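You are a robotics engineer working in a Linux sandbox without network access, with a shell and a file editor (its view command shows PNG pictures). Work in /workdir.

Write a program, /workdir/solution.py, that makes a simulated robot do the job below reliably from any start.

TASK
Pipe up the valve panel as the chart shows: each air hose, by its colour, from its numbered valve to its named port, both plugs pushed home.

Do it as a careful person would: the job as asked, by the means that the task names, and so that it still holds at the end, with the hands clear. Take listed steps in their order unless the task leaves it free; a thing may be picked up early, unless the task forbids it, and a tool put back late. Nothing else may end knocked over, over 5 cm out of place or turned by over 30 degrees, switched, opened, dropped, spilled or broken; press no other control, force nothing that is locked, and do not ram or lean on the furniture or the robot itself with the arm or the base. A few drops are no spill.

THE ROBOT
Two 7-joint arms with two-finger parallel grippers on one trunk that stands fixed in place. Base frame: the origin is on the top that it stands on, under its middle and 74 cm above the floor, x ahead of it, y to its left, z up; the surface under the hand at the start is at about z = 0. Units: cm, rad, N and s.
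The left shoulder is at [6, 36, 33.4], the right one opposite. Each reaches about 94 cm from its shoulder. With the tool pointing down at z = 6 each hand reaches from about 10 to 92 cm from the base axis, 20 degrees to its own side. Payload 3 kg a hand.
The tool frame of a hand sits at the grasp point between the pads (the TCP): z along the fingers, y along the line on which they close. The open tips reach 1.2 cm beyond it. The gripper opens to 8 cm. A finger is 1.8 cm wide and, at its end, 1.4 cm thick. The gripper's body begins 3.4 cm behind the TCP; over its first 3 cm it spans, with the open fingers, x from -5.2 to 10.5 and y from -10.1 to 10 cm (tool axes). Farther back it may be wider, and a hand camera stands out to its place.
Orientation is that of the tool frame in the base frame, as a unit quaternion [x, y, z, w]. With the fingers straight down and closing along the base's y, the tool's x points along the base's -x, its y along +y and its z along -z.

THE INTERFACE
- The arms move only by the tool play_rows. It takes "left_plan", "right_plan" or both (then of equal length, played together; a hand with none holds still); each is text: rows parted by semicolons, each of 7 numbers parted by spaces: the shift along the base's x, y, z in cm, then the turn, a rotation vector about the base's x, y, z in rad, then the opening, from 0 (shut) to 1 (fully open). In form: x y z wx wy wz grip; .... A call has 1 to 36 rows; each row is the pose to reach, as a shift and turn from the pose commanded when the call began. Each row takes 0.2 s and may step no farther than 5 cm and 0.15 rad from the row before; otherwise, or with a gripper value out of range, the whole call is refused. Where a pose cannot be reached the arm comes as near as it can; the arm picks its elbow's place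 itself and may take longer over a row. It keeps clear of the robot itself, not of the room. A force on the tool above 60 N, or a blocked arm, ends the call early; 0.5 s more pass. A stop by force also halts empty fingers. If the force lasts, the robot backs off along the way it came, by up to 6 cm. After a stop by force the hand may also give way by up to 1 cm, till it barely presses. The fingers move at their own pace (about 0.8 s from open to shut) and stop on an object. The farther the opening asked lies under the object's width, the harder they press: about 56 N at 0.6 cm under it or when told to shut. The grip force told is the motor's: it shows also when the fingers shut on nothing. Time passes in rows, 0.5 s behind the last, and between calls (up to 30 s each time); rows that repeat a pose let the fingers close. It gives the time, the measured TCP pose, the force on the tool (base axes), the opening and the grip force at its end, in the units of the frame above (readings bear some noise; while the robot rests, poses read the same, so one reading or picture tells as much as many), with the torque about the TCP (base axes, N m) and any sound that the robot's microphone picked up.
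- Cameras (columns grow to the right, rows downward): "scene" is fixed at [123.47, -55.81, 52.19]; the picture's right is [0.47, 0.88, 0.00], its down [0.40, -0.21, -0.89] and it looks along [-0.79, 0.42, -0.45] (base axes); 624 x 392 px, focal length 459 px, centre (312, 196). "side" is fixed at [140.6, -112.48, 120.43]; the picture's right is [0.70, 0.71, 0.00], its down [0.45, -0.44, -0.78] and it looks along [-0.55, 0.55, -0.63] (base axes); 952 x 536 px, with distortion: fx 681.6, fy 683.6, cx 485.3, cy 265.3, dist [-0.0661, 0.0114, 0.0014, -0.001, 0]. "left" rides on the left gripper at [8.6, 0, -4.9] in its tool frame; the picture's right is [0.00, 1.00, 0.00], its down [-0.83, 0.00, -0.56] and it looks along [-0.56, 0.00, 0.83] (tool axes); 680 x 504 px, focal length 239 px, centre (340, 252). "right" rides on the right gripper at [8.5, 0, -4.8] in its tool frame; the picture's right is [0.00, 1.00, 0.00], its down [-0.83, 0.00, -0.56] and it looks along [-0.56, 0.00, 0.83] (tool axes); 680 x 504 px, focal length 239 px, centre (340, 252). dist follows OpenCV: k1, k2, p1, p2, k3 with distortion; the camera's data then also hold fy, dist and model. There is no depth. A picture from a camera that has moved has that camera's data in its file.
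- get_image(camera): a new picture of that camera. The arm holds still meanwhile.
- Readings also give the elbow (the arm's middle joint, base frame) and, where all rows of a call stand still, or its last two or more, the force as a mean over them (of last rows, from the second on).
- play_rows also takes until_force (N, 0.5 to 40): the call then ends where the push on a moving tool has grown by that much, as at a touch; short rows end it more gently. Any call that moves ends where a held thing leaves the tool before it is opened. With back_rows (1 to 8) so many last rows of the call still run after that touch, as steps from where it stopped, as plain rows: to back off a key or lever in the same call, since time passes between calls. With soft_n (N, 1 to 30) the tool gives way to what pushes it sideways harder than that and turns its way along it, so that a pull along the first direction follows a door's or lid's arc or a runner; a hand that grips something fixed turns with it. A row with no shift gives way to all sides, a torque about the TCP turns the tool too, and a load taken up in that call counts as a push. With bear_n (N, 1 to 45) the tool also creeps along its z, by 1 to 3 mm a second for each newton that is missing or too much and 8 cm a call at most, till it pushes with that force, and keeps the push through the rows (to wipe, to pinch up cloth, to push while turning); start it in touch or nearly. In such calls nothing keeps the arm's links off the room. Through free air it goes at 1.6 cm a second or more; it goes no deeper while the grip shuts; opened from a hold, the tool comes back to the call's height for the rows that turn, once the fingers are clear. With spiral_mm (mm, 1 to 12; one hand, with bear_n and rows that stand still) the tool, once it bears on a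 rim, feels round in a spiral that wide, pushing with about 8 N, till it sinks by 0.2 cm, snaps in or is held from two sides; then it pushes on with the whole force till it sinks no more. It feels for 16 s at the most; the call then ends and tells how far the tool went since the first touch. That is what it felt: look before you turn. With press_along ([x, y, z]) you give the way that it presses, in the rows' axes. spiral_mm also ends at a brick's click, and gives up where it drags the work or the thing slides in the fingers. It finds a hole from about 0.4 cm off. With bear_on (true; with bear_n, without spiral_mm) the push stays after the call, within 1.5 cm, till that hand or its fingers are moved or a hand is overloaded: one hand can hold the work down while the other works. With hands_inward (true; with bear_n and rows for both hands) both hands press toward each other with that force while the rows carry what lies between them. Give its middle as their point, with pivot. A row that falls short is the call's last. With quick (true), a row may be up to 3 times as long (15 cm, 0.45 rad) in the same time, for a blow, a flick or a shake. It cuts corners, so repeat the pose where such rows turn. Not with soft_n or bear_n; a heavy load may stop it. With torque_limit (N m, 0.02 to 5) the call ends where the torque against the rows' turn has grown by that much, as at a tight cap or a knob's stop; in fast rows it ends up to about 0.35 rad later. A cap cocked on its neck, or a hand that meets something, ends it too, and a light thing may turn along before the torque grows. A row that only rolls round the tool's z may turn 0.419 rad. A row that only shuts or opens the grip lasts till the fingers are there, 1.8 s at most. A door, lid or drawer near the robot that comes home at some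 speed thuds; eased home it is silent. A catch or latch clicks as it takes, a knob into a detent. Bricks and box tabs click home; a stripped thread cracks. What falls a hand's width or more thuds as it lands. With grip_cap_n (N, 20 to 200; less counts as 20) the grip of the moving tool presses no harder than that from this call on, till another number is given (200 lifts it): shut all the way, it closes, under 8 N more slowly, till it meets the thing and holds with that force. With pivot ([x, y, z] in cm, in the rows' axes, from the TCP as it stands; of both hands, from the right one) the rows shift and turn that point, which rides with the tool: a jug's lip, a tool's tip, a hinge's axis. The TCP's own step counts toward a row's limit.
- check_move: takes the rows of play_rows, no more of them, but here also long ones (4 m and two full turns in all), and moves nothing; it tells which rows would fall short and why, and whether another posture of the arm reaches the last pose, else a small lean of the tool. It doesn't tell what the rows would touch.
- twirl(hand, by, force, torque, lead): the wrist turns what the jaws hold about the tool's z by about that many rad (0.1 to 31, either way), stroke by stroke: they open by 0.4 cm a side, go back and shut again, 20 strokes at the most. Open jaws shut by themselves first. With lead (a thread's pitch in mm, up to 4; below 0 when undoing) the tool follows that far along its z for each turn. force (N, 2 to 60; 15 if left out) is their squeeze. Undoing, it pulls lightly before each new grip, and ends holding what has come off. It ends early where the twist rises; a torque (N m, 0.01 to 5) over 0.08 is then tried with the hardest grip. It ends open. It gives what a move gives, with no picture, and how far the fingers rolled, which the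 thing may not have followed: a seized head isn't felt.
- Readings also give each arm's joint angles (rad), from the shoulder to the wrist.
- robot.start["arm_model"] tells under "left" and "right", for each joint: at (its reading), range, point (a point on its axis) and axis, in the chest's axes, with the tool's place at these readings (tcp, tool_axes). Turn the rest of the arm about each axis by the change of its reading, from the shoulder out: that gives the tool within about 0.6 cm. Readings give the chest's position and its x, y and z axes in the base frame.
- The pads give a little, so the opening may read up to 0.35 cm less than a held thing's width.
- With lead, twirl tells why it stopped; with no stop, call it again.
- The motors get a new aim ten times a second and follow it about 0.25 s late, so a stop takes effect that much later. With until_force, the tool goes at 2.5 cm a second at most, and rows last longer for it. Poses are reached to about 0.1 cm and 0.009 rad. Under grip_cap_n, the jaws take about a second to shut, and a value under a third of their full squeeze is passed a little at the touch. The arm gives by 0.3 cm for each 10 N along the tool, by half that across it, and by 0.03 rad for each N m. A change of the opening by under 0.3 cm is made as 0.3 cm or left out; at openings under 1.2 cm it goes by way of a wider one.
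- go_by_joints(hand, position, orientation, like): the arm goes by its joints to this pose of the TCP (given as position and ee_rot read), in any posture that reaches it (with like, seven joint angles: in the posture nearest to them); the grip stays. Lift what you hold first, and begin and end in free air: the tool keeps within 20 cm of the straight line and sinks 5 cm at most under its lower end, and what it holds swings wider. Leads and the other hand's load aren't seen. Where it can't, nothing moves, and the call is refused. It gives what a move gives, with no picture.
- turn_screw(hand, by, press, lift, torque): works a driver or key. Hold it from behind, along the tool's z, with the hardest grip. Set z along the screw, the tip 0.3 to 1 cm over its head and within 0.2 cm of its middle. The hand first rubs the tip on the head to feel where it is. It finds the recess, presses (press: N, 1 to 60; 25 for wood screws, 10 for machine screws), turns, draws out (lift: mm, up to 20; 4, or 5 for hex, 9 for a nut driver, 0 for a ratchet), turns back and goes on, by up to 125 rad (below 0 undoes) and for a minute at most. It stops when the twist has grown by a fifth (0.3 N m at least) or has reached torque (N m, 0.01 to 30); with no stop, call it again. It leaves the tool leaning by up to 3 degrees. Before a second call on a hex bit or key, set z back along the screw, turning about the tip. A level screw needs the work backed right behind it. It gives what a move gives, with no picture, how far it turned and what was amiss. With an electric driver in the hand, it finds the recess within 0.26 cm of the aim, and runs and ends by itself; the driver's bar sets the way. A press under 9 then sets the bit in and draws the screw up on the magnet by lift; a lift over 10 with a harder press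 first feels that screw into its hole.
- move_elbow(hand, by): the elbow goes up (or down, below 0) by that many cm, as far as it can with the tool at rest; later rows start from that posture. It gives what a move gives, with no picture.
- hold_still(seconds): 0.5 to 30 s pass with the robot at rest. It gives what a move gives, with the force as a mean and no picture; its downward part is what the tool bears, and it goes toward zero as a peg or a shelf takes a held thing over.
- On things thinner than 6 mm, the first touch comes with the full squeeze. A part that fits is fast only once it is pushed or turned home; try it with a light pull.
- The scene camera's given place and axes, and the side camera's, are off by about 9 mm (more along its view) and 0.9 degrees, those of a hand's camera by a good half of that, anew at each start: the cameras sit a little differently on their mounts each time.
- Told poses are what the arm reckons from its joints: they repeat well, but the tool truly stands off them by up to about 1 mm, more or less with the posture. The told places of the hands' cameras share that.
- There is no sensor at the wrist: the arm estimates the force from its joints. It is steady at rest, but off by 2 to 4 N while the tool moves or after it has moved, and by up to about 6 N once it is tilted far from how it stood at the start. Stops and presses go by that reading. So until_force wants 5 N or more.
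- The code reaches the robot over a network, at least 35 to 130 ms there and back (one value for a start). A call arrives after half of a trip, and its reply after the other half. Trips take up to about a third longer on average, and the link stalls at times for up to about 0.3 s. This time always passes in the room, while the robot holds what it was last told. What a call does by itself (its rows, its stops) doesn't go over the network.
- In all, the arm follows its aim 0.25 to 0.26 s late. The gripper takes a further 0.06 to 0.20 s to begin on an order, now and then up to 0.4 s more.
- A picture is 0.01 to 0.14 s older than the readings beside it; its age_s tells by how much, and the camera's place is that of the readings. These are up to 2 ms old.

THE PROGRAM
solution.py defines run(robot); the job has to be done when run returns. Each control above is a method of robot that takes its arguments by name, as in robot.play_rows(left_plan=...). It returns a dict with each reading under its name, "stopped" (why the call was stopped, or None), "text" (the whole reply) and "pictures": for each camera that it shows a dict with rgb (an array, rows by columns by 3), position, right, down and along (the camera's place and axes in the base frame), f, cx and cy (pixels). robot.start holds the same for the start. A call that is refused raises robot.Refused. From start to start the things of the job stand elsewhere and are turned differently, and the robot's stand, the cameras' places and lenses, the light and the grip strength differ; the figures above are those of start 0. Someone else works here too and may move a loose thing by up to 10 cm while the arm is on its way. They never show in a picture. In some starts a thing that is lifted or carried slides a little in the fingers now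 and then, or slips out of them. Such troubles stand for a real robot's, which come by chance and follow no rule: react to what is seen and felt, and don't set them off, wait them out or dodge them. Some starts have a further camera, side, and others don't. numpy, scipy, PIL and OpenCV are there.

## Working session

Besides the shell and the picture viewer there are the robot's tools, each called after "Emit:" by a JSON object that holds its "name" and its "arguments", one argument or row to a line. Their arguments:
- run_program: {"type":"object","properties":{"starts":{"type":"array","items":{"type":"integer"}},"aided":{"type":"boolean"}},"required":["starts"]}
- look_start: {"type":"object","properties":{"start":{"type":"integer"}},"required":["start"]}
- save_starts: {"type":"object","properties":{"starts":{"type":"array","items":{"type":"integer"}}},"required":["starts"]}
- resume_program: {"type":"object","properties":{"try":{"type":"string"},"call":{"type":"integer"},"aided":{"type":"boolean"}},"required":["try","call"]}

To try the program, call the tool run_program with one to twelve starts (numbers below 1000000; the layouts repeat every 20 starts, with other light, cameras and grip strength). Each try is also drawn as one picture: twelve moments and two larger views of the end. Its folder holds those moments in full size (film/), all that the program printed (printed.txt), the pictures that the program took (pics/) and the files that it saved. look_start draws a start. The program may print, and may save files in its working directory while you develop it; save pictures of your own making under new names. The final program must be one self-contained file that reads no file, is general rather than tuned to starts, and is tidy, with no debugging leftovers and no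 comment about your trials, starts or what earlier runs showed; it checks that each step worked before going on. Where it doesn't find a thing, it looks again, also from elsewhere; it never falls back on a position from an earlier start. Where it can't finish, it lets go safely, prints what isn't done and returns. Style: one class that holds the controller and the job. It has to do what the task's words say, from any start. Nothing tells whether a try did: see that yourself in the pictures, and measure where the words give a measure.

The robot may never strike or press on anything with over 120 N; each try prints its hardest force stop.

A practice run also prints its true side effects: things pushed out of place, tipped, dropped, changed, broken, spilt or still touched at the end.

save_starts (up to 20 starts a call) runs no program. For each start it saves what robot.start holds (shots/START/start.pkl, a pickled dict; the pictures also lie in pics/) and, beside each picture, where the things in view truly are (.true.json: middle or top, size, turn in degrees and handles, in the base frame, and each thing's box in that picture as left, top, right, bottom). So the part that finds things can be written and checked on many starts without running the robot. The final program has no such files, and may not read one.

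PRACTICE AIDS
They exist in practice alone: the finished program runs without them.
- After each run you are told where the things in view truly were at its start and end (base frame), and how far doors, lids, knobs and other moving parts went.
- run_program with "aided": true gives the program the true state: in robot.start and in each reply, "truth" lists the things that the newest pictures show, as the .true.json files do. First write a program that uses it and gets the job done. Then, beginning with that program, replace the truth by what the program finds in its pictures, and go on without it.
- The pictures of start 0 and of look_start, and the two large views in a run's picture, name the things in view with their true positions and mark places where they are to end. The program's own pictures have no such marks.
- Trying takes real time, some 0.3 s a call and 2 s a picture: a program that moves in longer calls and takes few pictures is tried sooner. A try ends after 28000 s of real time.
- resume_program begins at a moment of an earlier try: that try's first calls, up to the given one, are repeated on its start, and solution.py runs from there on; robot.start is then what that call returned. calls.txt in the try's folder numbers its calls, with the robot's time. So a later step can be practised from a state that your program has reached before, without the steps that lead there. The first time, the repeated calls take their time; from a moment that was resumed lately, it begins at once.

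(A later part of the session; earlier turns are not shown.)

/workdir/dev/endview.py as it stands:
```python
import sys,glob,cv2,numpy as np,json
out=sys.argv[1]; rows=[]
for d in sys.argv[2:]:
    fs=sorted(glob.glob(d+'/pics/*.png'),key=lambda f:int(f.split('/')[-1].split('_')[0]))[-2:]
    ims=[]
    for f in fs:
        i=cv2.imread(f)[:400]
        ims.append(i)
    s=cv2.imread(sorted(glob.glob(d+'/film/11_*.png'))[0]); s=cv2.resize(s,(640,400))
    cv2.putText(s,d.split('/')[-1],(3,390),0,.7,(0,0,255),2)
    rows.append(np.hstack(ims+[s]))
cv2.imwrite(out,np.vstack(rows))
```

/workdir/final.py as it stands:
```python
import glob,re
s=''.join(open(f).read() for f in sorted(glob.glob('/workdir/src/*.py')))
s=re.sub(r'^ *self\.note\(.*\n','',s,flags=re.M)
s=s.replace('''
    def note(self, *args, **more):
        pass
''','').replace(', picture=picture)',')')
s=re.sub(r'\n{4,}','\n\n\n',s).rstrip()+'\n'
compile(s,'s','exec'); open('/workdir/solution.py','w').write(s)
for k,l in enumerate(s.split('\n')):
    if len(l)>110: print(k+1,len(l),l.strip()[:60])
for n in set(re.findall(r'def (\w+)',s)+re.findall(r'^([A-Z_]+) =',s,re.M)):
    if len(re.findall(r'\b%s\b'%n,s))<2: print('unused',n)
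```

```bash
cd /workdir && cat src/d_arm.py
```

```text
# ---------------------------------------------------------------- the arms


def make_arm(model, chest):
    """An arm's joints and links in the base frame."""
    axes = unit(model["axis"])
    cross = np.array([np.cross(np.eye(3), axis) for axis in axes])
    points = np.vstack([model["point"], model["tcp"]]) + chest
    low, high = np.array(model["range"]).T
    return Bag(at=np.array(model["at"]), low=low, high=high, axes=axes, cross=cross,
               shoulder=points[0], links=np.diff(points, axis=0),
               tool=Rotation.from_matrix(np.transpose(model["tool_axes"])).as_matrix())


def chain(arm, postures):
    """Joint points (the TCP last), joint axes and tool axes for a stack of postures."""
    change = (np.atleast_2d(postures) - arm.at)[..., None, None]
    turns = np.eye(3) + np.sin(change) * arm.cross + (1 - np.cos(change)) * (arm.cross @ arm.cross)
    points, axes = np.empty((len(change), 8, 3)), np.empty((len(change), 7, 3))
    points[:, 0], total = arm.shoulder, np.eye(3)
    for joint in range(7):
        total = total @ turns[:, joint]
        axes[:, joint] = total @ arm.axes[joint]
        points[:, joint + 1] = points[:, joint] + total @ arm.links[joint]
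    return points, axes, total @ arm.tool


def reach(arm, postures, place, tool, steps):
    """Moves postures to a tool pose by the least joint motion; also tells which got there."""
    for step in range(steps + 1):
        points, axes, now = chain(arm, postures)
        error = np.hstack([(place - points[:, 7]) / 100, turn_between(now, tool)])
        if step == steps:
            return postures, np.abs(error).max(1) < 1e-3
        jacobian = np.concatenate([np.cross(axes, points[:, 7:] - points[:, :7]) / 100, axes], 2)
        normal = jacobian.transpose(0, 2, 1) @ jacobian + 1e-4 * np.eye(6)
        move = (jacobian @ np.linalg.solve(normal, error[..., None]))[..., 0]
        move /= np.maximum(1, np.abs(move).max(1, keepdims=True) / 0.5)
        postures = np.clip(postures + move, arm.low, arm.high)


def joint_room(arm, postures):
    """How far postures stay from the joints' ends, a stretched elbow and a folded wrist."""
    ends = np.minimum(postures - arm.low, arm.high - postures).min(-1)
    return np.minimum(ends, np.minimum(postures[..., 3] - 0.62, 2.3 - postures[..., 5]))


def postures_for(arm, place, tool):
    """A spread of postures that all give this tool pose."""
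    seeds = np.random.default_rng(0).uniform([-1.6, -0.6, -1.4, 1.2, -2.6, -0.3, -3.4],
                                             [1.9, 1.1, 1.4, 2.8, 2.6, 1.4, 1.9], (64, 7))
    found, there = reach(arm, seeds, place, tool, 18)
    found = found[there & (joint_room(arm, found) > JOINT_ROOM)]
    return found[np.unique(np.round(found / 0.25), axis=0, return_index=True)[1]]


def between(poses, shift=4.0, angle=0.14):
    """Poses in even steps along straight legs, without the first."""
    steps = []
    for (start, first), (end, last) in zip(poses, poses[1:]):
        vector = turn_between(first, last)
        count = int(max(np.linalg.norm(end - start) / shift, np.linalg.norm(vector) / angle)) + 1
        steps += [(start + (end - start) * part, turn(vector * part) @ first)
                  for part in np.arange(1, count + 1) / count]
    return steps


def hand_shape():
    """Balls (x, y, z, radius in tool axes) round the gripper's body, its box and its camera."""
    balls = [(x, y, z, 0.5) for y in span(-9.75, 9.75, 1.95) for side in (-1, 1)
             for x, z in ((1.8 * side, -3.95), (2.2 * side, -9.8))]
    balls += [(x, y, z, 0.2) for y in (-1.5, 1.5)
              for x, z in ((-3.2, -4.9), (-4.1, -4.9), (-5.0, -4.9), (-5.0, -8.2))]
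    balls += [(9.2, 0, -6.5, 1.9), (6.3, 0, -7.6, 1.4), (4.0, 0, -8.6, 1.4)]
    return np.array(balls)


def hand_skin():
    """Balls set closely all over the gripper's body and along the shut fingers."""
    body = [(x * np.interp(z, [-9.8, -3.95], [2.2, 1.8]), 9.75 * y, z, 0.5)
            for x, y, z in product(span(-1, 1, 0.5), span(-1, 1, 0.1), span(-9.8, -3.95, 0.975))
            if max(abs(x), abs(y)) > 0.99 or z > -4]
    return np.array([*body, *product((-0.5, 0.5), (-1.8, 1.8), span(-3.2, 0.8, 1), [0.1])])


HAND_BALLS = hand_shape()
HAND_SKIN = np.vstack([HAND_BALLS, hand_skin()])
LINK_RADII = np.array([7, 7, 7, 6.5, 6.5, 6.5, 6.5, 6.3, 6, 5, 4.2, 5.2, 5.5, 5.2, 5, 4.6, 3, 3])


def arm_shape(arm, postures):
    """Middles of the balls round the links and round the hand, and the TCP."""
    points, axes, tool = chain(arm, postures)
    shoulder, upper, elbow, wrist, tcp = (points[:, k] for k in (0, 2, 3, 4, 7))
    back = axes[:, 4] * np.sign(((elbow - wrist) * axes[:, 4]).sum(1, keepdims=True))
    side, down = -np.sign(arm.shoulder[1]) * axes[:, 5], tool[..., 2]
    links = [shoulder + 6 * axes[:, 1], shoulder - 6 * axes[:, 1],
             0.65 * shoulder + 0.35 * upper, 0.4 * shoulder + 0.6 * upper,
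             0.2 * shoulder + 0.5 * upper + 0.3 * elbow,
             elbow + 5.5 * axes[:, 3], elbow - 5.5 * axes[:, 3],
             wrist + 31 * back, wrist + 23 * back, wrist + 16 * back + 5 * side,
             wrist + 8 * back + 8.5 * side, wrist + 8 * side, wrist,
             tcp - 20.7 * down, tcp - 24 * down, tcp - 14 * down,
             tcp + tool @ np.array([-4.2, 4.2, -12.5]), tcp + tool @ np.array([-4.2, -4.2, -12.5])]
    return np.stack(links, 1), tcp[:, None] + HAND_BALLS[:, :3] @ tool.transpose(0, 2, 1), tcp


def box_distance(points, middle, axes, half):
    beyond = np.abs((points - middle) @ axes) - half
    return np.linalg.norm(np.maximum(beyond, 0), axis=-1) + np.minimum(beyond.max(-1), 0)


def rod_distance(points, start, end, radius):
    line = np.subtract(end, start)
    part = np.clip((points - start) @ line / (line @ line), 0, 1)
    return np.linalg.norm(points - start - part[..., None] * line, axis=-1) - radius


def balls_distance(points, middles, radii):
    squares = (points ** 2).sum(-1)[..., None] + (middles ** 2).sum(-1)[..., None, :] \
        - 2 * points @ np.swapaxes(middles, -1, -2)
    return (np.sqrt(np.maximum(squares, 0)) - radii).min(-1)


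def room_distance(panel, points):
    """Distance to the panel, the chart behind it, the robot's post and its arms' bases."""
    along, depth, height = np.moveaxis((points - on_table(panel, 0, 0)) @ panel.axes, -1, 0)
    chart = np.maximum(abs(along - 30) - 31, 0.866 * abs(depth - 26.3) + 0.5 * (height - 30))
    valves = box_distance(points, on_table(panel, 3 * panel.pitch, -4.2), panel.axes,
                          [3.6 * panel.pitch, 4.2, VALVE_TOP])
    ports = box_distance(points, on_table(panel, panel.length - 3 * panel.pitch, -2.7), panel.axes,
                         [3.6 * panel.pitch, 2.7, PORT_TOP])
    mirrored = np.stack([points[..., 0], abs(points[..., 1]), points[..., 2]], -1)
    seated = (panel.sockets[sorted(panel.seated)] - panel.origin) @ panel.along
    aside = abs(along[..., None] - seated).min(-1, initial=99)
    plugs = np.linalg.norm([aside, np.minimum(depth + 2.4, 0), height - SOCKET_HEIGHT], axis=0) - 0.8
    return np.min([chart, valves, ports, plugs,
                   box_distance(points, [0, 0, 0], np.eye(3), [7, 6, 12]),
                   rod_distance(points, [-1, 0, 10], [-13, 0, 70], 3),
                   box_distance(mirrored, [1.8, 36, 0], np.eye(3), [11.4, 9.5, 14]),
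                   rod_distance(mirrored, [6, 36, 0], [6, 36, 26], 7.5)], axis=0)


def hand_gap(panel, place, tool):
    """The gap between the hand alone and the room or the table."""
    balls = place + HAND_BALLS[:, :3] @ tool.T
    return (np.minimum(room_distance(panel, balls), balls[:, 2] - panel.table)
            - HAND_BALLS[:, 3]).min()


def way_clear(panel, poses):
    """Whether the hand clears the room in these poses and cuts no corner between them."""
    for leg in zip(poses, poses[1:]):
        places, tools = map(np.array, zip(leg[0], *between(leg, 0.7, 0.06)))
        balls = places[:, None] + HAND_SKIN[:, :3] @ tools.transpose(0, 2, 1)
        gaps = (room_distance(panel, balls) - HAND_SKIN[:, 3]).min(1)
        if gaps.min() < np.clip(0.6 * min(gaps[0], gaps[-1]), 0.05, 0.7):
            return False
    return True


def fingers_gap(panel, place, tool, opening):
    """The gap between the open fingers and the room."""
    corners = list(product((-1, 1), (-opening / 2 - FINGER, opening / 2 + FINGER), (1.2, -3.4)))
    return room_distance(panel, place + corners @ tool.T).min()


def fingers_drop(tool):
    """How far the fingers' lowest corner lies under the TCP."""
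    return 0.9 * abs(tool[2, 0]) - 1.2 * tool[2, 2]


def standing(panel, place, tool):
    """The pose over a place in which the fingers just clear the table."""
    return above(panel, place, fingers_drop(tool) + 0.1), tool


def raised(pose, height):
    return pose[0] + height * UP, pose[1]


def hovering(pose):
    """The pose from which the hand's camera has a close look at where it is to grip."""
    place, tool = pose
    return place + 9 * UP - 7 * max(tool[2, 0], 0) * level(bearing(tool[:, 0])), tool


def cheapest(plans):
    return min(filter(None, plans), key=lambda plan: plan.cost, default=None)


def plug_route(panel, plug, socket, grip, pick=None):
    """The poses that take a plug from where it lies into a socket."""
    lean, camera_ahead, roll = grip
    lean += np.clip(plug.pitch, -0.3, 0.15)
    axis = np.cos(plug.pitch) * level(plug.heading) + np.sin(plug.pitch) * UP
    if pick is None:
        place = plug.place - GRIP_BACK * axis
        tool = tool_axes(plug.heading, lean, camera_ahead)
        pick = raised(standing(panel, place, tool), max(place[2] - panel.table - PLUG_RADIUS, 0))
    tool = turn(roll * panel.inward) @ tool_axes(panel.heading, lean - plug.pitch, camera_ahead)
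    tip = (plug.place + PLUG_TIP * axis - pick[0]) @ pick[1] * [1, 0, 1]
    mouth = panel.sockets[socket] - tool @ tip
    carry = [raised(pick, 2), (pick[0] + 8 * UP - 2 * level(plug.heading), pick[1]),
             (mouth - 4 * panel.inward + 5 * UP, tool),
             (mouth - 1.3 * panel.inward + 3 * UP, tool), (mouth - 1.2 * panel.inward, tool)]
    seat = (mouth + STEM * panel.inward, tool)
    leave = (seat[0] + 9 * UP - 2 * panel.inward, tool)
    return Bag(pick=pick, carry=carry, mouth=(mouth, tool),
               poses=[hovering(pick), raised(pick, 2), pick, *carry, seat, leave])



def shift_route(hold, option):
    """The poses that take a hose from a hold to where it is laid down."""
    pick = hold.pose
    lay_down = (np.r_[(hold.place + option.step)[:2], pick[0][2]],
                turn((option.swing - hold.skew) * UP) @ pick[1])
    carry = [raised(pick, 2), raised(pick, 5), raised(lay_down, 6)]
    return Bag(pick=pick, carry=carry, lay_down=lay_down,
               poses=[hovering(pick), raised(pick, 2), pick, *carry, lay_down, raised(lay_down, 11)])
```

```bash
cd /workdir && python3 final.py && cp solution.py tmp/final_v8.py && rm -rf tmp/src_v8 && cp -r src tmp/src_v8; grep -n "note\|open(\|print(" solution.py
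```

```text
unused __init__
1546:            print(f"Not plugged in: {self.unfinished()} ({trouble}).")
```

Emit:
{"name": "run_program", "arguments": {
  "starts": [147,167,150,151,152,153,154,155,156,157,158,159]
}}

```text
start 147: the program ran to its end; ended at 2530 s after 1150 calls; force stops 0; side effects: none; picture: runs/034_start147/film.png
truly, at the start (base frame, cm): blue air hose middle [34.7, -27.2, 0.0]; blue hose plug middle [26.1, 1.2, 0.1], turned 0.0 degrees; blue hose plug middle [42.8, -56.3, 0.1], turned 151.0 degrees; red air hose middle [15.7, -7.1, -0.3]; red hose plug middle [15.7, 22.4, 0.1], turned -34.0 degrees; red hose plug middle [17.3, -37.2, 0.1], turned 3.0 degrees; yellow air hose middle [37.0, -6.3, -0.1]; yellow hose plug middle [37.6, 25.2, 0.1], turned 158.0 degrees; yellow hose plug middle [34.9, -37.8, 0.1], turned -89.0 degrees; green air hose middle [26.1, -15.2, -0.3]; green hose plug middle [21.8, 16.1, 0.1], turned 173.0 degrees; green hose plug middle [31.2, -46.4, 0.1], turned 30.0 degrees; black air hose middle [38.1, -19.8, -0.1]; black hose plug middle [34.2, 11.6, 0.1], turned 33.0 degrees; black hose plug middle [41.2, -51.4, 0.1], turned 146.0 degrees; white air hose middle [24.2, -23.5, -0.3]
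truly, at the end (base frame, cm): blue air hose middle [29.3, -9.5, 1.3]; blue hose plug middle [38.5, 12.8, 3.3], turned 93.0 degrees; blue hose plug middle [43.5, -29.5, 3.4], turned 97.0 degrees; red air hose middle [26.0, -8.8, 1.5]; red hose plug middle [39.0, 8.7, 3.4], turned 25.0 degrees; red hose plug middle [42.5, -21.2, 3.4], turned -106.0 degrees; yellow air hose middle [29.0, -16.1, 1.2]; yellow hose plug middle [39.5, 4.5, 3.4], turned 34.0 degrees; yellow hose plug middle [43.0, -25.3, 3.4], turned 140.0 degrees; green air hose middle [30.2, -21.1, 1.2]; green hose plug middle [40.0, 0.3, 3.4], turned -43.0 degrees; green hose plug middle [44.5, -37.8, 3.3], turned -86.0 degrees; black air hose middle [29.7, -23.1, 1.5]; black hose plug middle [40.5, -3.9, 3.4], turned -84.0 degrees; black hose plug middle [44.0, -33.7, 3.3], turned 101.0 degrees; white air hose middle [30.1, -29.9, 1.3]

start 167: the program ran to its end; ended at 1906 s after 815 calls; force stops 0; side effects: none; picture: runs/034_start167/film.png
truly, at the start (base frame, cm): blue air hose middle [34.6, -27.3, 0.0]; blue hose plug middle [26.1, 1.1, 0.1], turned -5.0 degrees; blue hose plug middle [42.8, -56.3, 0.1], turned 152.0 degrees; red air hose middle [15.7, -7.0, -0.3]; red hose plug middle [15.7, 22.5, 0.1], turned -30.0 degrees; red hose plug middle [17.3, -37.2, 0.1], turned 4.0 degrees; yellow air hose middle [36.9, -6.3, -0.1]; yellow hose plug middle [37.7, 25.3, 0.1], turned 158.0 degrees; yellow hose plug middle [34.9, -37.8, 0.1], turned -89.0 degrees; green air hose middle [25.9, -15.3, -0.3]; green hose plug middle [21.8, 16.0, 0.1], turned -178.0 degrees; green hose plug middle [31.1, -46.5, 0.1], turned 30.0 degrees; black air hose middle [38.0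, -20.0, -0.1]; black hose plug middle [34.2, 11.5, 0.1], turned 19.0 degrees; black hose plug middle [41.2, -51.5, 0.1], turned 127.0 degrees; white air hose middle [24.2, -23.5, -0.3]
truly, at the end (base frame, cm): blue air hose middle [29.6, -11.9, 1.2]; blue hose plug middle [38.5, 12.8, 3.4], turned 86.0 degrees; blue hose plug middle [43.5, -29.5, 3.3], turned 96.0 degrees; red air hose middle [26.1, -9.1, 1.5]; red hose plug middle [39.0, 8.6, 3.4], turned -163.0 degrees; red hose plug middle [42.5, -21.2, 3.3], turned -88.0 degrees; yellow air hose middle [29.3, -9.5, 1.0]; yellow hose plug middle [39.5, 4.5, 3.4], turned 35.0 degrees; yellow hose plug middle [43.0, -25.3, 3.4], turned -109.0 degrees; green air hose middle [29.4, -18.4, 1.1]; green hose plug middle [40.0, 0.3, 3.4], turned 83.0 degrees; green hose plug middle [44.5, -37.8, 3.4], turned -94.0 degrees; black air hose middle [28.3, -16.4, 1.3]; black hose plug middle [40.5, -3.9, 3.4], turned -80.0 degrees; black hose plug middle [44.0, -33.7, 3.3], turned -146.0 degrees; white air hose middle [29.6, -28.2, 1.3]

start 150: the program ran to its end; ended at 2145 s after 948 calls; force stops 0; side effects: none; picture: runs/034_start150/film.png
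truly, at the start (base frame, cm): blue air hose middle [32.3, 18.3, -0.1]; blue hose plug middle [36.7, 49.7, 0.3], turned -164.0 degrees; blue hose plug middle [27.9, -13.1, 0.3], turned 90.0 degrees; red air hose middle [21.4, 27.9, -0.1]; red hose plug middle [32.5, 57.4, 0.3], turned -34.0 degrees; red hose plug middle [10.6, -1.8, 0.3], turned 67.0 degrees; yellow air hose middle [45.2, 24.0, 0.0]; yellow hose plug middle [47.4, 54.9, 0.3], turned 180.0 degrees; yellow hose plug middle [34.9, -5.5, 0.3], turned -113.0 degrees; green air hose middle [26.3, 10.7, 0.1]; green hose plug middle [29.4, 40.4, 0.3], turned 38.0 degrees; green hose plug middle [11.8, -16.2, 0.3], turned 144.0 degrees; black air hose middle [38.2, 9.6, -0.1]; black hose plug middle [41.7, 40.4, 0.3], turned -22.0 degrees; black hose plug middle [31.4, -20.2, 0.3], turned 9.0 degrees; white air hose middle [20.5, 23.1, 0.1]
truly, at the end (base frame, cm): blue air hose middle [35.6, 27.0, 1.0]; blue hose plug middle [50.8, 45.7, 3.5], turned -63.0 degrees; blue hose plug middle [44.9, 3.5, 3.5], turned -112.0 degrees; red air hose middle [33.4, 26.6, 1.4]; red hose plug middle [50.2, 41.5, 3.5], turned 70.0 degrees; red hose plug middle [46.0, 11.8, 3.5], turned 94.0 degrees; yellow air hose middle [34.3, 26.4, 1.4]; yellow hose plug middle [49.6, 37.3, 3.5], turned -87.0 degrees; yellow hose plug middle [45.4, 7.6, 3.5], turned 175.0 degrees; green air hose middle [33.5, 17.3, 1.2]; green hose plug middle [49.0, 33.2, 3.5], turned -66.0 degrees; green hose plug middle [43.7, -4.8, 3.6], turned -97.0 degrees; black air hose middle [34.0, 13.5, 1.3]; black hose plug middle [48.4, 29.0, 3.5], turned 82.0 degrees; black hose plug middle [44.3, -0.7, 3.5], turned -111.0 degrees; white air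 hose middle [31.8, 6.5, 1.2]

start 151: the program ran to its end; ended at 1967 s after 901 calls; force stops 0; side effects: none; picture: runs/034_start151/film.png
truly, at the start (base frame, cm): blue air hose middle [36.0, -10.4, -0.4]; blue hose plug middle [8.2, -11.5, -0.2], turned -50.0 degrees; blue hose plug middle [65.6, -16.5, -0.2], turned 8.0 degrees; red air hose middle [46.6, -27.5, -0.5]; red hose plug middle [15.7, -26.3, -0.2], turned 26.0 degrees; red hose plug middle [76.3, -36.3, -0.2], turned -157.0 degrees; yellow air hose middle [41.7, -3.8, -0.5]; yellow hose plug middle [12.4, 7.6, -0.2], turned 177.0 degrees; yellow hose plug middle [71.9, -9.1, -0.2], turned -96.0 degrees; green air hose middle [50.3, -21.0, -0.5]; green hose plug middle [20.0, -13.5, -0.2], turned -143.0 degrees; green hose plug middle [81.1, -22.8, -0.2], turned -135.0 degrees; black air hose middle [51.4, -10.5, -0.5]; black hose plug middle [22.3, 1.2, -0.2], turned -95.0 degrees; black hose plug middle [81.1, -20.5, -0.2], turned 56.0 degrees; white air hose middle [44.4, -23.2, -0.3]
truly, at the end (base frame, cm): blue air hose middle [41.0, -12.0, 1.0]; blue hose plug middle [22.8, 5.2, 3.1], turned -6.0 degrees; blue hose plug middle [64.2, -5.0, 3.1], turned -15.0 degrees; red air hose middle [40.7, -14.0, 1.1]; red hose plug middle [26.9, 4.2, 3.1], turned -42.0 degrees; red hose plug middle [56.1, -3.0, 3.1], turned -135.0 degrees; yellow air hose middle [46.3, -7.8, 2.2]; yellow hose plug middle [31.0, 3.2, 3.1], turned 162.0 degrees; yellow hose plug middle [60.1, -4.0, 3.1], turned 162.0 degrees; green air hose middle [50.0, -15.0, 2.5]; green hose plug middle [35.1, 2.2, 3.1], turned -14.0 degrees; green hose plug middle [72.4, -7.0, 3.1], turned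 -36.0 degrees; black air hose middle [52.2, -17.0, 0.7]; black hose plug middle [39.2, 1.2, 3.1], turned -6.0 degrees; black hose plug middle [68.3, -6.0, 3.1], turned -173.0 degrees; white air hose middle [56.7, -17.2, 1.3]

start 152: the program ran to its end; ended at 2186 s after 983 calls; force stops 0; side effects: none; picture: runs/034_start152/film.png
truly, at the start (base frame, cm): blue air hose middle [31.1, -2.9, -0.1]; blue hose plug middle [30.1, 27.1, 0.0], turned 142.0 degrees; blue hose plug middle [24.1, -31.2, 0.0], turned -117.0 degrees; red air hose middle [23.9, 7.2, -0.3]; red hose plug middle [35.9, 35.7, 0.0], turned -28.0 degrees; red hose plug middle [12.3, -21.8, 0.0], turned -45.0 degrees; yellow air hose middle [38.1, -11.4, -0.2]; yellow hose plug middle [39.0, 20.0, 0.0], turned -30.0 degrees; yellow hose plug middle [36.5, -42.4, 0.0], turned 142.0 degrees; green air hose middle [26.8, -17.7, -0.1]; green hose plug middle [21.2, 13.1, 0.1], turned -74.0 degrees; green hose plug middle [23.4, -48.3, 0.0], turned 19.0 degrees; black air hose middle [35.4, -2.6, -0.1]; black hose plug middle [38.1, 26.2, 0.1], turned -134.0 degrees; black hose plug middle [32.6, -32.3, 0.0], turned -120.0 degrees; white air hose middle [22.6, -2.0, -0.2]
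truly, at the end (base frame, cm): blue air hose middle [30.9, 4.5, 0.9]; blue hose plug middle [45.3, 24.2, 3.3], turned -7.0 degrees; blue hose plug middle [41.1, -18.2, 3.3], turned 144.0 degrees; red air hose middle [28.9, 3.9, 1.5]; red hose plug middle [44.9, 20.1, 3.3], turned -96.0 degrees; red hose plug middle [42.0, -9.8, 3.3], turned -96.0 degrees; yellow air hose middle [29.9, -0.5, 0.7]; yellow hose plug middle [44.5, 15.9, 3.3], turned 84.0 degrees; yellow hose plug middle [41.5, -14.0, 3.3], turned -119.0 degrees; green air hose middle [29.5, -5.3, 1.3]; green hose plug middle [44.1, 11.7, 3.3], turned 83.0 degrees; green hose plug middle [40.3, -26.5, 3.3], turned 85.0 degrees; black air hose middle [30.7, -3.5, 1.1]; black hose plug middle [43.7, 7.5, 3.3], turned 84.0 degrees; black hose plug middle [40.7, -22.3, 3.3], turned 84.0 degrees; white air hose middle [28.7, -12.3, 1.5]

start 153: the program ran to its end; ended at 2062 s after 906 calls; force stops 0; side effects: none; picture: runs/034_start153/film.png
truly, at the start (base frame, cm): blue air hose middle [39.1, -0.8, -0.2]; blue hose plug middle [29.8, 28.1, 0.1], turned -128.0 degrees; blue hose plug middle [38.2, -32.0, 0.1], turned -9.0 degrees; red air hose middle [16.2, -9.9, -0.2]; red hose plug middle [17.4, 17.1, 0.1], turned -62.0 degrees; red hose plug middle [17.5, -39.2, 0.1], turned -41.0 degrees; yellow air hose middle [35.1, -11.8, -0.2]; yellow hose plug middle [35.2, 17.3, 0.1], turned -38.0 degrees; yellow hose plug middle [36.9, -42.5, 0.1], turned -167.0 degrees; green air hose middle [27.4, -4.6, -0.2]; green hose plug middle [22.2, 26.3, 0.1], turned -18.0 degrees; green hose plug middle [32.0, -35.7, 0.1], turned -138.0 degrees; black air hose middle [43.5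, -13.4, -0.2]; black hose plug middle [39.5, 18.1, 0.1], turned -94.0 degrees; black hose plug middle [46.6, -44.9, 0.1], turned -15.0 degrees; white air hose middle [22.3, -19.4, -0.2]
truly, at the end (base frame, cm): blue air hose middle [31.7, -1.8, 0.8]; blue hose plug middle [41.0, 19.8, 3.4], turned 83.0 degrees; blue hose plug middle [47.2, -22.4, 3.4], turned -115.0 degrees; red air hose middle [32.0, -5.8, 1.7]; red hose plug middle [41.6, 15.6, 3.4], turned -15.0 degrees; red hose plug middle [46.0, -14.0, 3.4], turned -82.0 degrees; yellow air hose middle [34.2, -9.7, 1.6]; yellow hose plug middle [42.2, 11.5, 3.4], turned -1.0 degrees; yellow hose plug middle [46.6, -18.2, 3.4], turned -43.0 degrees; green air hose middle [32.2, -13.0, 1.3]; green hose plug middle [42.8, 7.3, 3.4], turned 8.0 degrees; green hose plug middle [48.4, -30.7, 3.4], turned -101.0 degrees; black air hose middle [31.6, -15.9, 1.2]; black hose plug middle [43.5, 3.2, 3.4], turned -81.0 degrees; black hose plug middle [47.8, -26.5, 3.4], turned -82.0 degrees; white air hose middle [33.5, -20.3, 1.9]

start 154: the program ran to its end; ended at 2132 s after 963 calls; force stops 2, the hardest at 60 N; side effects: none; picture: runs/034_start154/film.png
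truly, at the start (base frame, cm): blue air hose middle [30.4, -12.4, -0.5]; blue hose plug middle [25.1, 18.3, -0.2], turned 15.0 degrees; blue hose plug middle [33.3, -43.1, -0.2], turned 3.0 degrees; red air hose middle [22.3, -12.7, -0.5]; red hose plug middle [18.7, 18.0, -0.2], turned 138.0 degrees; red hose plug middle [25.1, -43.2, -0.2], turned -165.0 degrees; yellow air hose middle [38.6, -23.4, -0.5]; yellow hose plug middle [33.0, 7.7, -0.2], turned 98.0 degrees; yellow hose plug middle [39.2, -54.6, -0.2], turned 37.0 degrees; green air hose middle [30.6, -21.1, -0.4]; green hose plug middle [25.8, 10.0, -0.2], turned -143.0 degrees; green hose plug middle [32.6, -52.5, -0.2], turned 124.0 degrees; black air hose middle [42.2, -8.9, -0.5]; black hose plug middle [37.5, 22.3, -0.2], turned 139.0 degrees; black hose plug middle [46.6, -40.3, -0.2], turned 159.0 degrees; white air hose middle [26.3, -27.4, -0.4]
truly, at the end (base frame, cm): blue air hose middle [31.2, -9.4, 0.9]; blue hose plug middle [40.2, 13.2, 3.1], turned -9.0 degrees; blue hose plug middle [47.2, -28.8, 3.1], turned -82.0 degrees; red air hose middle [30.9, -11.5, 1.2]; red hose plug middle [40.9, 9.0, 3.1], turned 99.0 degrees; red hose plug middle [45.8, -20.5, 3.1], turned 178.0 degrees; yellow air hose middle [30.9, -15.8, 0.9]; yellow hose plug middle [41.5, 4.9, 3.1], turned -26.0 degrees; yellow hose plug middle [46.5, -24.7, 3.1], turned -110.0 degrees; green air hose middle [32.7, -22.2, 1.4]; green hose plug middle [42.2, 0.8, 3.1], turned 86.0 degrees; green hose plug middle [48.5, -37.1, 3.1], turned 108.0 degrees; black air hose middle [31.4, -19.9, 0.7]; black hose plug middle [42.9, -3.4, 3.1], turned -80.0 degrees; black hose plug middle [47.9, -33.0, 3.1], turned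 103.0 degrees; white air hose middle [33.3, -28.1, 1.3]

start 155: the program ran to its end; ended at 1494 s after 685 calls; force stops 0; side effects: none; picture: runs/034_start155/film.png
truly, at the start (base frame, cm): blue air hose middle [48.1, -11.3, 0.3]; blue hose plug middle [17.1, -8.8, 0.7], turned -85.0 degrees; blue hose plug middle [79.4, -12.5, 0.7], turned 112.0 degrees; red air hose middle [53.6, -28.3, 0.3]; red hose plug middle [25.4, -21.9, 0.7], turned 35.0 degrees; red hose plug middle [84.8, -28.7, 0.7], turned 20.0 degrees; yellow air hose middle [56.0, -6.1, 0.3]; yellow hose plug middle [24.3, -4.7, 0.7], turned -22.0 degrees; yellow hose plug middle [87.6, -8.6, 0.7], turned -122.0 degrees; green air hose middle [38.7, -17.3, 0.4]; green hose plug middle [7.1, -17.6, 0.7], turned -156.0 degrees; green hose plug middle [70.0, -13.8, 0.7], turned -97.0 degrees; black air hose middle [57.2, -1.5, 0.3]; black hose plug middle [25.6, 1.1, 0.7], turned 21.0 degrees; black hose plug middle [88.8, -4.0, 0.7], turned 16.0 degrees; white air hose middle [38.5, -16.6, 0.3]
truly, at the end (base frame, cm): blue air hose middle [41.7, -8.5, 1.4]; blue hose plug middle [21.4, 6.8, 3.9], turned -7.0 degrees; blue hose plug middle [63.5, 0.5, 3.9], turned -81.0 degrees; red air hose middle [41.8, -8.5, 2.4]; red hose plug middle [25.5, 6.1, 3.9], turned 10.0 degrees; red hose plug middle [55.2, 1.8, 3.9], turned -126.0 degrees; yellow air hose middle [49.6, -7.5, 1.8]; yellow hose plug middle [29.7, 5.5, 3.9], turned 78.0 degrees; yellow hose plug middle [59.4, 1.1, 3.9], turned -161.0 degrees; green air hose middle [49.8, -10.8, 1.4]; green hose plug middle [33.8, 4.9, 3.9], turned 9.0 degrees; green hose plug middle [71.8, -0.7, 3.9], turned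 -99.0 degrees; black air hose middle [49.4, -3.6, 1.8]; black hose plug middle [38.0, 4.3, 3.9], turned -8.0 degrees; black hose plug middle [67.7, -0.1, 3.9], turned -9.0 degrees; white air hose middle [56.0, -9.8, 2.4]

start 156: the program ran to its end; ended at 1585 s after 744 calls; force stops 0; side effects: none; picture: runs/034_start156/film.png
truly, at the start (base frame, cm): blue air hose middle [29.8, -7.0, -0.3]; blue hose plug middle [28.9, 22.0, 0.0], turned -39.0 degrees; blue hose plug middle [34.0, -36.8, 0.0], turned -28.0 degrees; red air hose middle [20.2, -16.2, -0.3]; red hose plug middle [16.2, 15.1, 0.0], turned 151.0 degrees; red hose plug middle [26.2, -46.8, 0.0], turned -163.0 degrees; yellow air hose middle [34.7, -15.8, -0.1]; yellow hose plug middle [32.6, 13.3, 0.1], turned -124.0 degrees; yellow hose plug middle [43.5, -45.8, 0.0], turned -90.0 degrees; green air hose middle [26.4, 0.0, 0.0]; green hose plug middle [15.6, 27.6, 0.1], turned -65.0 degrees; green hose plug middle [34.4, -29.2, 0.0], turned 17.0 degrees; black air hose middle [37.6, 3.4, -0.3]; black hose plug middle [33.4, 34.9, 0.0], turned 82.0 degrees; black hose plug middle [41.7, -28.0, 0.0], turned 94.0 degrees; white air hose middle [26.0, -9.3, -0.3]
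truly, at the end (base frame, cm): blue air hose middle [31.4, 0.3, 1.1]; blue hose plug middle [40.3, 24.3, 3.3], turned 29.0 degrees; blue hose plug middle [46.8, -17.8, 3.3], turned -91.0 degrees; red air hose middle [30.5, 0.5, 1.4]; red hose plug middle [40.9, 20.2, 3.3], turned 69.0 degrees; red hose plug middle [45.5, -9.5, 3.3], turned 145.0 degrees; yellow air hose middle [31.0, -5.2, 1.3]; yellow hose plug middle [41.6, 16.0, 3.3], turned -43.0 degrees; yellow hose plug middle [46.2, -13.6, 3.3], turned -179.0 degrees; green air hose middle [31.6, -8.3, 1.3]; green hose plug middle [42.2, 11.9, 3.3], turned -1.0 degrees; green hose plug middle [48.1, -26.1, 3.3], turned -106.0 degrees; black air hose middle [32.6, -4.4, 1.2]; black hose plug middle [42.8, 7.7, 3.3], turned 45.0 degrees; black hose plug middle [47.4, -21.9, 3.3], turned -121.0 degrees; white air hose middle [33.5, -15.6, 1.4]

start 157: the program ran to its end; ended at 2117 s after 961 calls; force stops 1, the hardest at 69 N; side effects: none; picture: runs/034_start157/film.png
truly, at the start (base frame, cm): blue air hose middle [34.0, -26.1, 0.1]; blue hose plug middle [28.1, 4.7, 0.5], turned 47.0 degrees; blue hose plug middle [35.3, -57.4, 0.5], turned -67.0 degrees; red air hose middle [24.7, -9.2, 0.2]; red hose plug middle [23.2, 22.4, 0.5], turned 84.0 degrees; red hose plug middle [22.1, -40.5, 0.5], turned -108.0 degrees; yellow air hose middle [36.4, -14.3, 0.1]; yellow hose plug middle [31.0, 16.8, 0.5], turned -128.0 degrees; yellow hose plug middle [46.1, -44.2, 0.5], turned -147.0 degrees; green air hose middle [29.1, -20.1, 0.3]; green hose plug middle [18.6, 9.7, 0.5], turned 52.0 degrees; green hose plug middle [33.8, -50.4, 0.5], turned -159.0 degrees; black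 air hose middle [41.6, -3.9, 0.1]; black hose plug middle [34.1, 26.9, 0.5], turned 94.0 degrees; black hose plug middle [49.0, -34.5, 0.5], turned 37.0 degrees; white air hose middle [22.2, -21.0, 0.1]
truly, at the end (base frame, cm): blue air hose middle [33.0, -8.6, 1.7]; blue hose plug middle [39.7, 16.5, 3.7], turned 50.0 degrees; blue hose plug middle [48.3, -25.2, 3.8], turned -87.0 degrees; red air hose middle [32.3, -9.5, 1.5]; red hose plug middle [40.6, 12.4, 3.7], turned 66.0 degrees; red hose plug middle [46.6, -17.0, 3.7], turned -90.0 degrees; yellow air hose middle [32.4, -13.4, 1.6]; yellow hose plug middle [41.4, 8.3, 3.7], turned 85.0 degrees; yellow hose plug middle [47.5, -21.1, 3.8], turned 131.0 degrees; green air hose middle [32.8, -17.2, 1.4]; green hose plug middle [42.3, 4.2, 3.7], turned 41.0 degrees; green hose plug middle [50.0, -33.4, 3.7], turned -79.0 degrees; black air hose middle [32.1, -19.2, 1.6]; black hose plug middle [43.1, 0.1, 3.7], turned 52.0 degrees; black hose plug middle [49.2, -29.3, 3.8], turned 103.0 degrees; white air hose middle [34.5, -25.6, 1.9]

start 158: the program ran to its end; ended at 2194 s after 965 calls; force stops 0; side effects: none; picture: runs/034_start158/film.png
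truly, at the start (base frame, cm): blue air hose middle [30.5, -1.8, 0.9]; blue hose plug middle [34.0, 27.1, 0.7], turned -128.0 degrees; blue hose plug middle [33.3, -32.5, 0.7], turned -166.0 degrees; red air hose middle [18.9, 5.8, 0.5]; red hose plug middle [28.4, 35.3, 0.7], turned 156.0 degrees; red hose plug middle [13.4, -24.5, 0.7], turned -14.0 degrees; yellow air hose middle [33.3, 3.8, 0.5]; yellow hose plug middle [40.5, 34.5, 0.7], turned 101.0 degrees; yellow hose plug middle [28.3, -27.3, 0.7], turned 66.0 degrees; green air hose middle [29.2, 14.2, 0.3]; green hose plug middle [32.2, 45.8, 0.7], turned 79.0 degrees; green hose plug middle [26.1, -17.4, 0.7], turned 79.0 degrees; black air hose middle [44.0, 10.9, 0.3]; black hose plug middle [48.7, 41.9, 0.7], turned 173.0 degrees; black hose plug middle [40.9, -20.2, 0.7], turned -21.0 degrees; white air hose middle [22.8, -2.3, 0.3]
truly, at the end (base frame, cm): blue air hose middle [35.9, 16.6, 2.5]; blue hose plug middle [48.8, 38.1, 3.9], turned -95.0 degrees; blue hose plug middle [44.4, -4.3, 4.0], turned -96.0 degrees; red air hose middle [33.5, 17.1, 1.8]; red hose plug middle [48.4, 33.9, 3.9], turned 84.0 degrees; red hose plug middle [45.3, 4.0, 3.9], turned 130.0 degrees; yellow air hose middle [32.5, 13.1, 1.3]; yellow hose plug middle [47.9, 29.7, 3.9], turned -72.0 degrees; yellow hose plug middle [44.8, -0.1, 4.0], turned 115.0 degrees; green air hose middle [32.0, 7.7, 1.8]; green hose plug middle [47.5, 25.5, 3.9], turned -33.0 degrees; green hose plug middle [43.6, -12.7, 3.9], turned -100.0 degrees; black air hose middle [30.8, 8.9, 2.1]; black hose plug middle [47.1, 21.4, 3.9], turned -22.0 degrees; black hose plug middle [44.0, -8.5, 3.9], turned 135.0 degrees; white air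 hose middle [31.2, 0.0, 2.2]

start 159: the program ran to its end; ended at 1837 s after 808 calls; force stops 0; side effects: none; picture: runs/034_start159/film.png
truly, at the start (base frame, cm): blue air hose middle [36.4, -12.9, 0.2]; blue hose plug middle [10.6, 0.9, 0.5], turned 34.0 degrees; blue hose plug middle [66.9, -19.7, 0.5], turned -13.0 degrees; red air hose middle [37.9, -30.5, 0.2]; red hose plug middle [11.0, -16.0, 0.5], turned 44.0 degrees; red hose plug middle [68.6, -35.6, 0.5], turned -129.0 degrees; yellow air hose middle [46.0, -7.9, 0.2]; yellow hose plug middle [17.3, 4.6, 0.5], turned 133.0 degrees; yellow hose plug middle [75.3, -11.2, 0.5], turned -45.0 degrees; green air hose middle [52.9, -20.5, 0.2]; green hose plug middle [22.0, -13.9, 0.5], turned 172.0 degrees; green hose plug middle [83.9, -25.1, 0.5], turned -103.0 degrees; black air hose middle [59.0, -6.4, 0.2]; black hose plug middle [28.7, 1.8, 0.5], turned 111.0 degrees; black hose plug middle [89.7, -13.0, 0.5], turned 116.0 degrees; white air hose middle [51.4, -26.1, 0.2]
truly, at the end (base frame, cm): blue air hose middle [40.3, -11.2, 1.4]; blue hose plug middle [22.7, 5.1, 3.8], turned 24.0 degrees; blue hose plug middle [64.4, -3.3, 3.8], turned -134.0 degrees; red air hose middle [39.4, -13.5, 1.7]; red hose plug middle [26.8, 4.3, 3.8], turned 21.0 degrees; red hose plug middle [56.2, -1.7, 3.8], turned -108.0 degrees; yellow air hose middle [47.6, -12.9, 1.4]; yellow hose plug middle [30.9, 3.5, 3.8], turned 70.0 degrees; yellow hose plug middle [60.3, -2.5, 3.8], turned -24.0 degrees; green air hose middle [52.3, -14.6, 1.8]; green hose plug middle [35.0, 2.6, 3.8], turned 130.0 degrees; green hose plug middle [72.6, -5.0, 3.8], turned -16.0 degrees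; black air hose middle [51.4, -15.9, 1.8]; black hose plug middle [39.1, 1.8, 3.8], turned 103.0 degrees; black hose plug middle [68.5, -4.2, 3.8], turned 170.0 degrees; white air hose middle [57.9, -15.1, 1.6]
```

```bash
cd /workdir; cmp solution.py runs/034_start150/solution.py && echo same; wc -c runs/034_*/printed.txt | tail -1; python3 dev/endview.py tmp/end034a.png runs/034_start{147,167,150,151,152,153}; python3 dev/endview.py tmp/end034b.png runs/034_start{154,155,156,157,158,159}
```

```text
same
0 total
```

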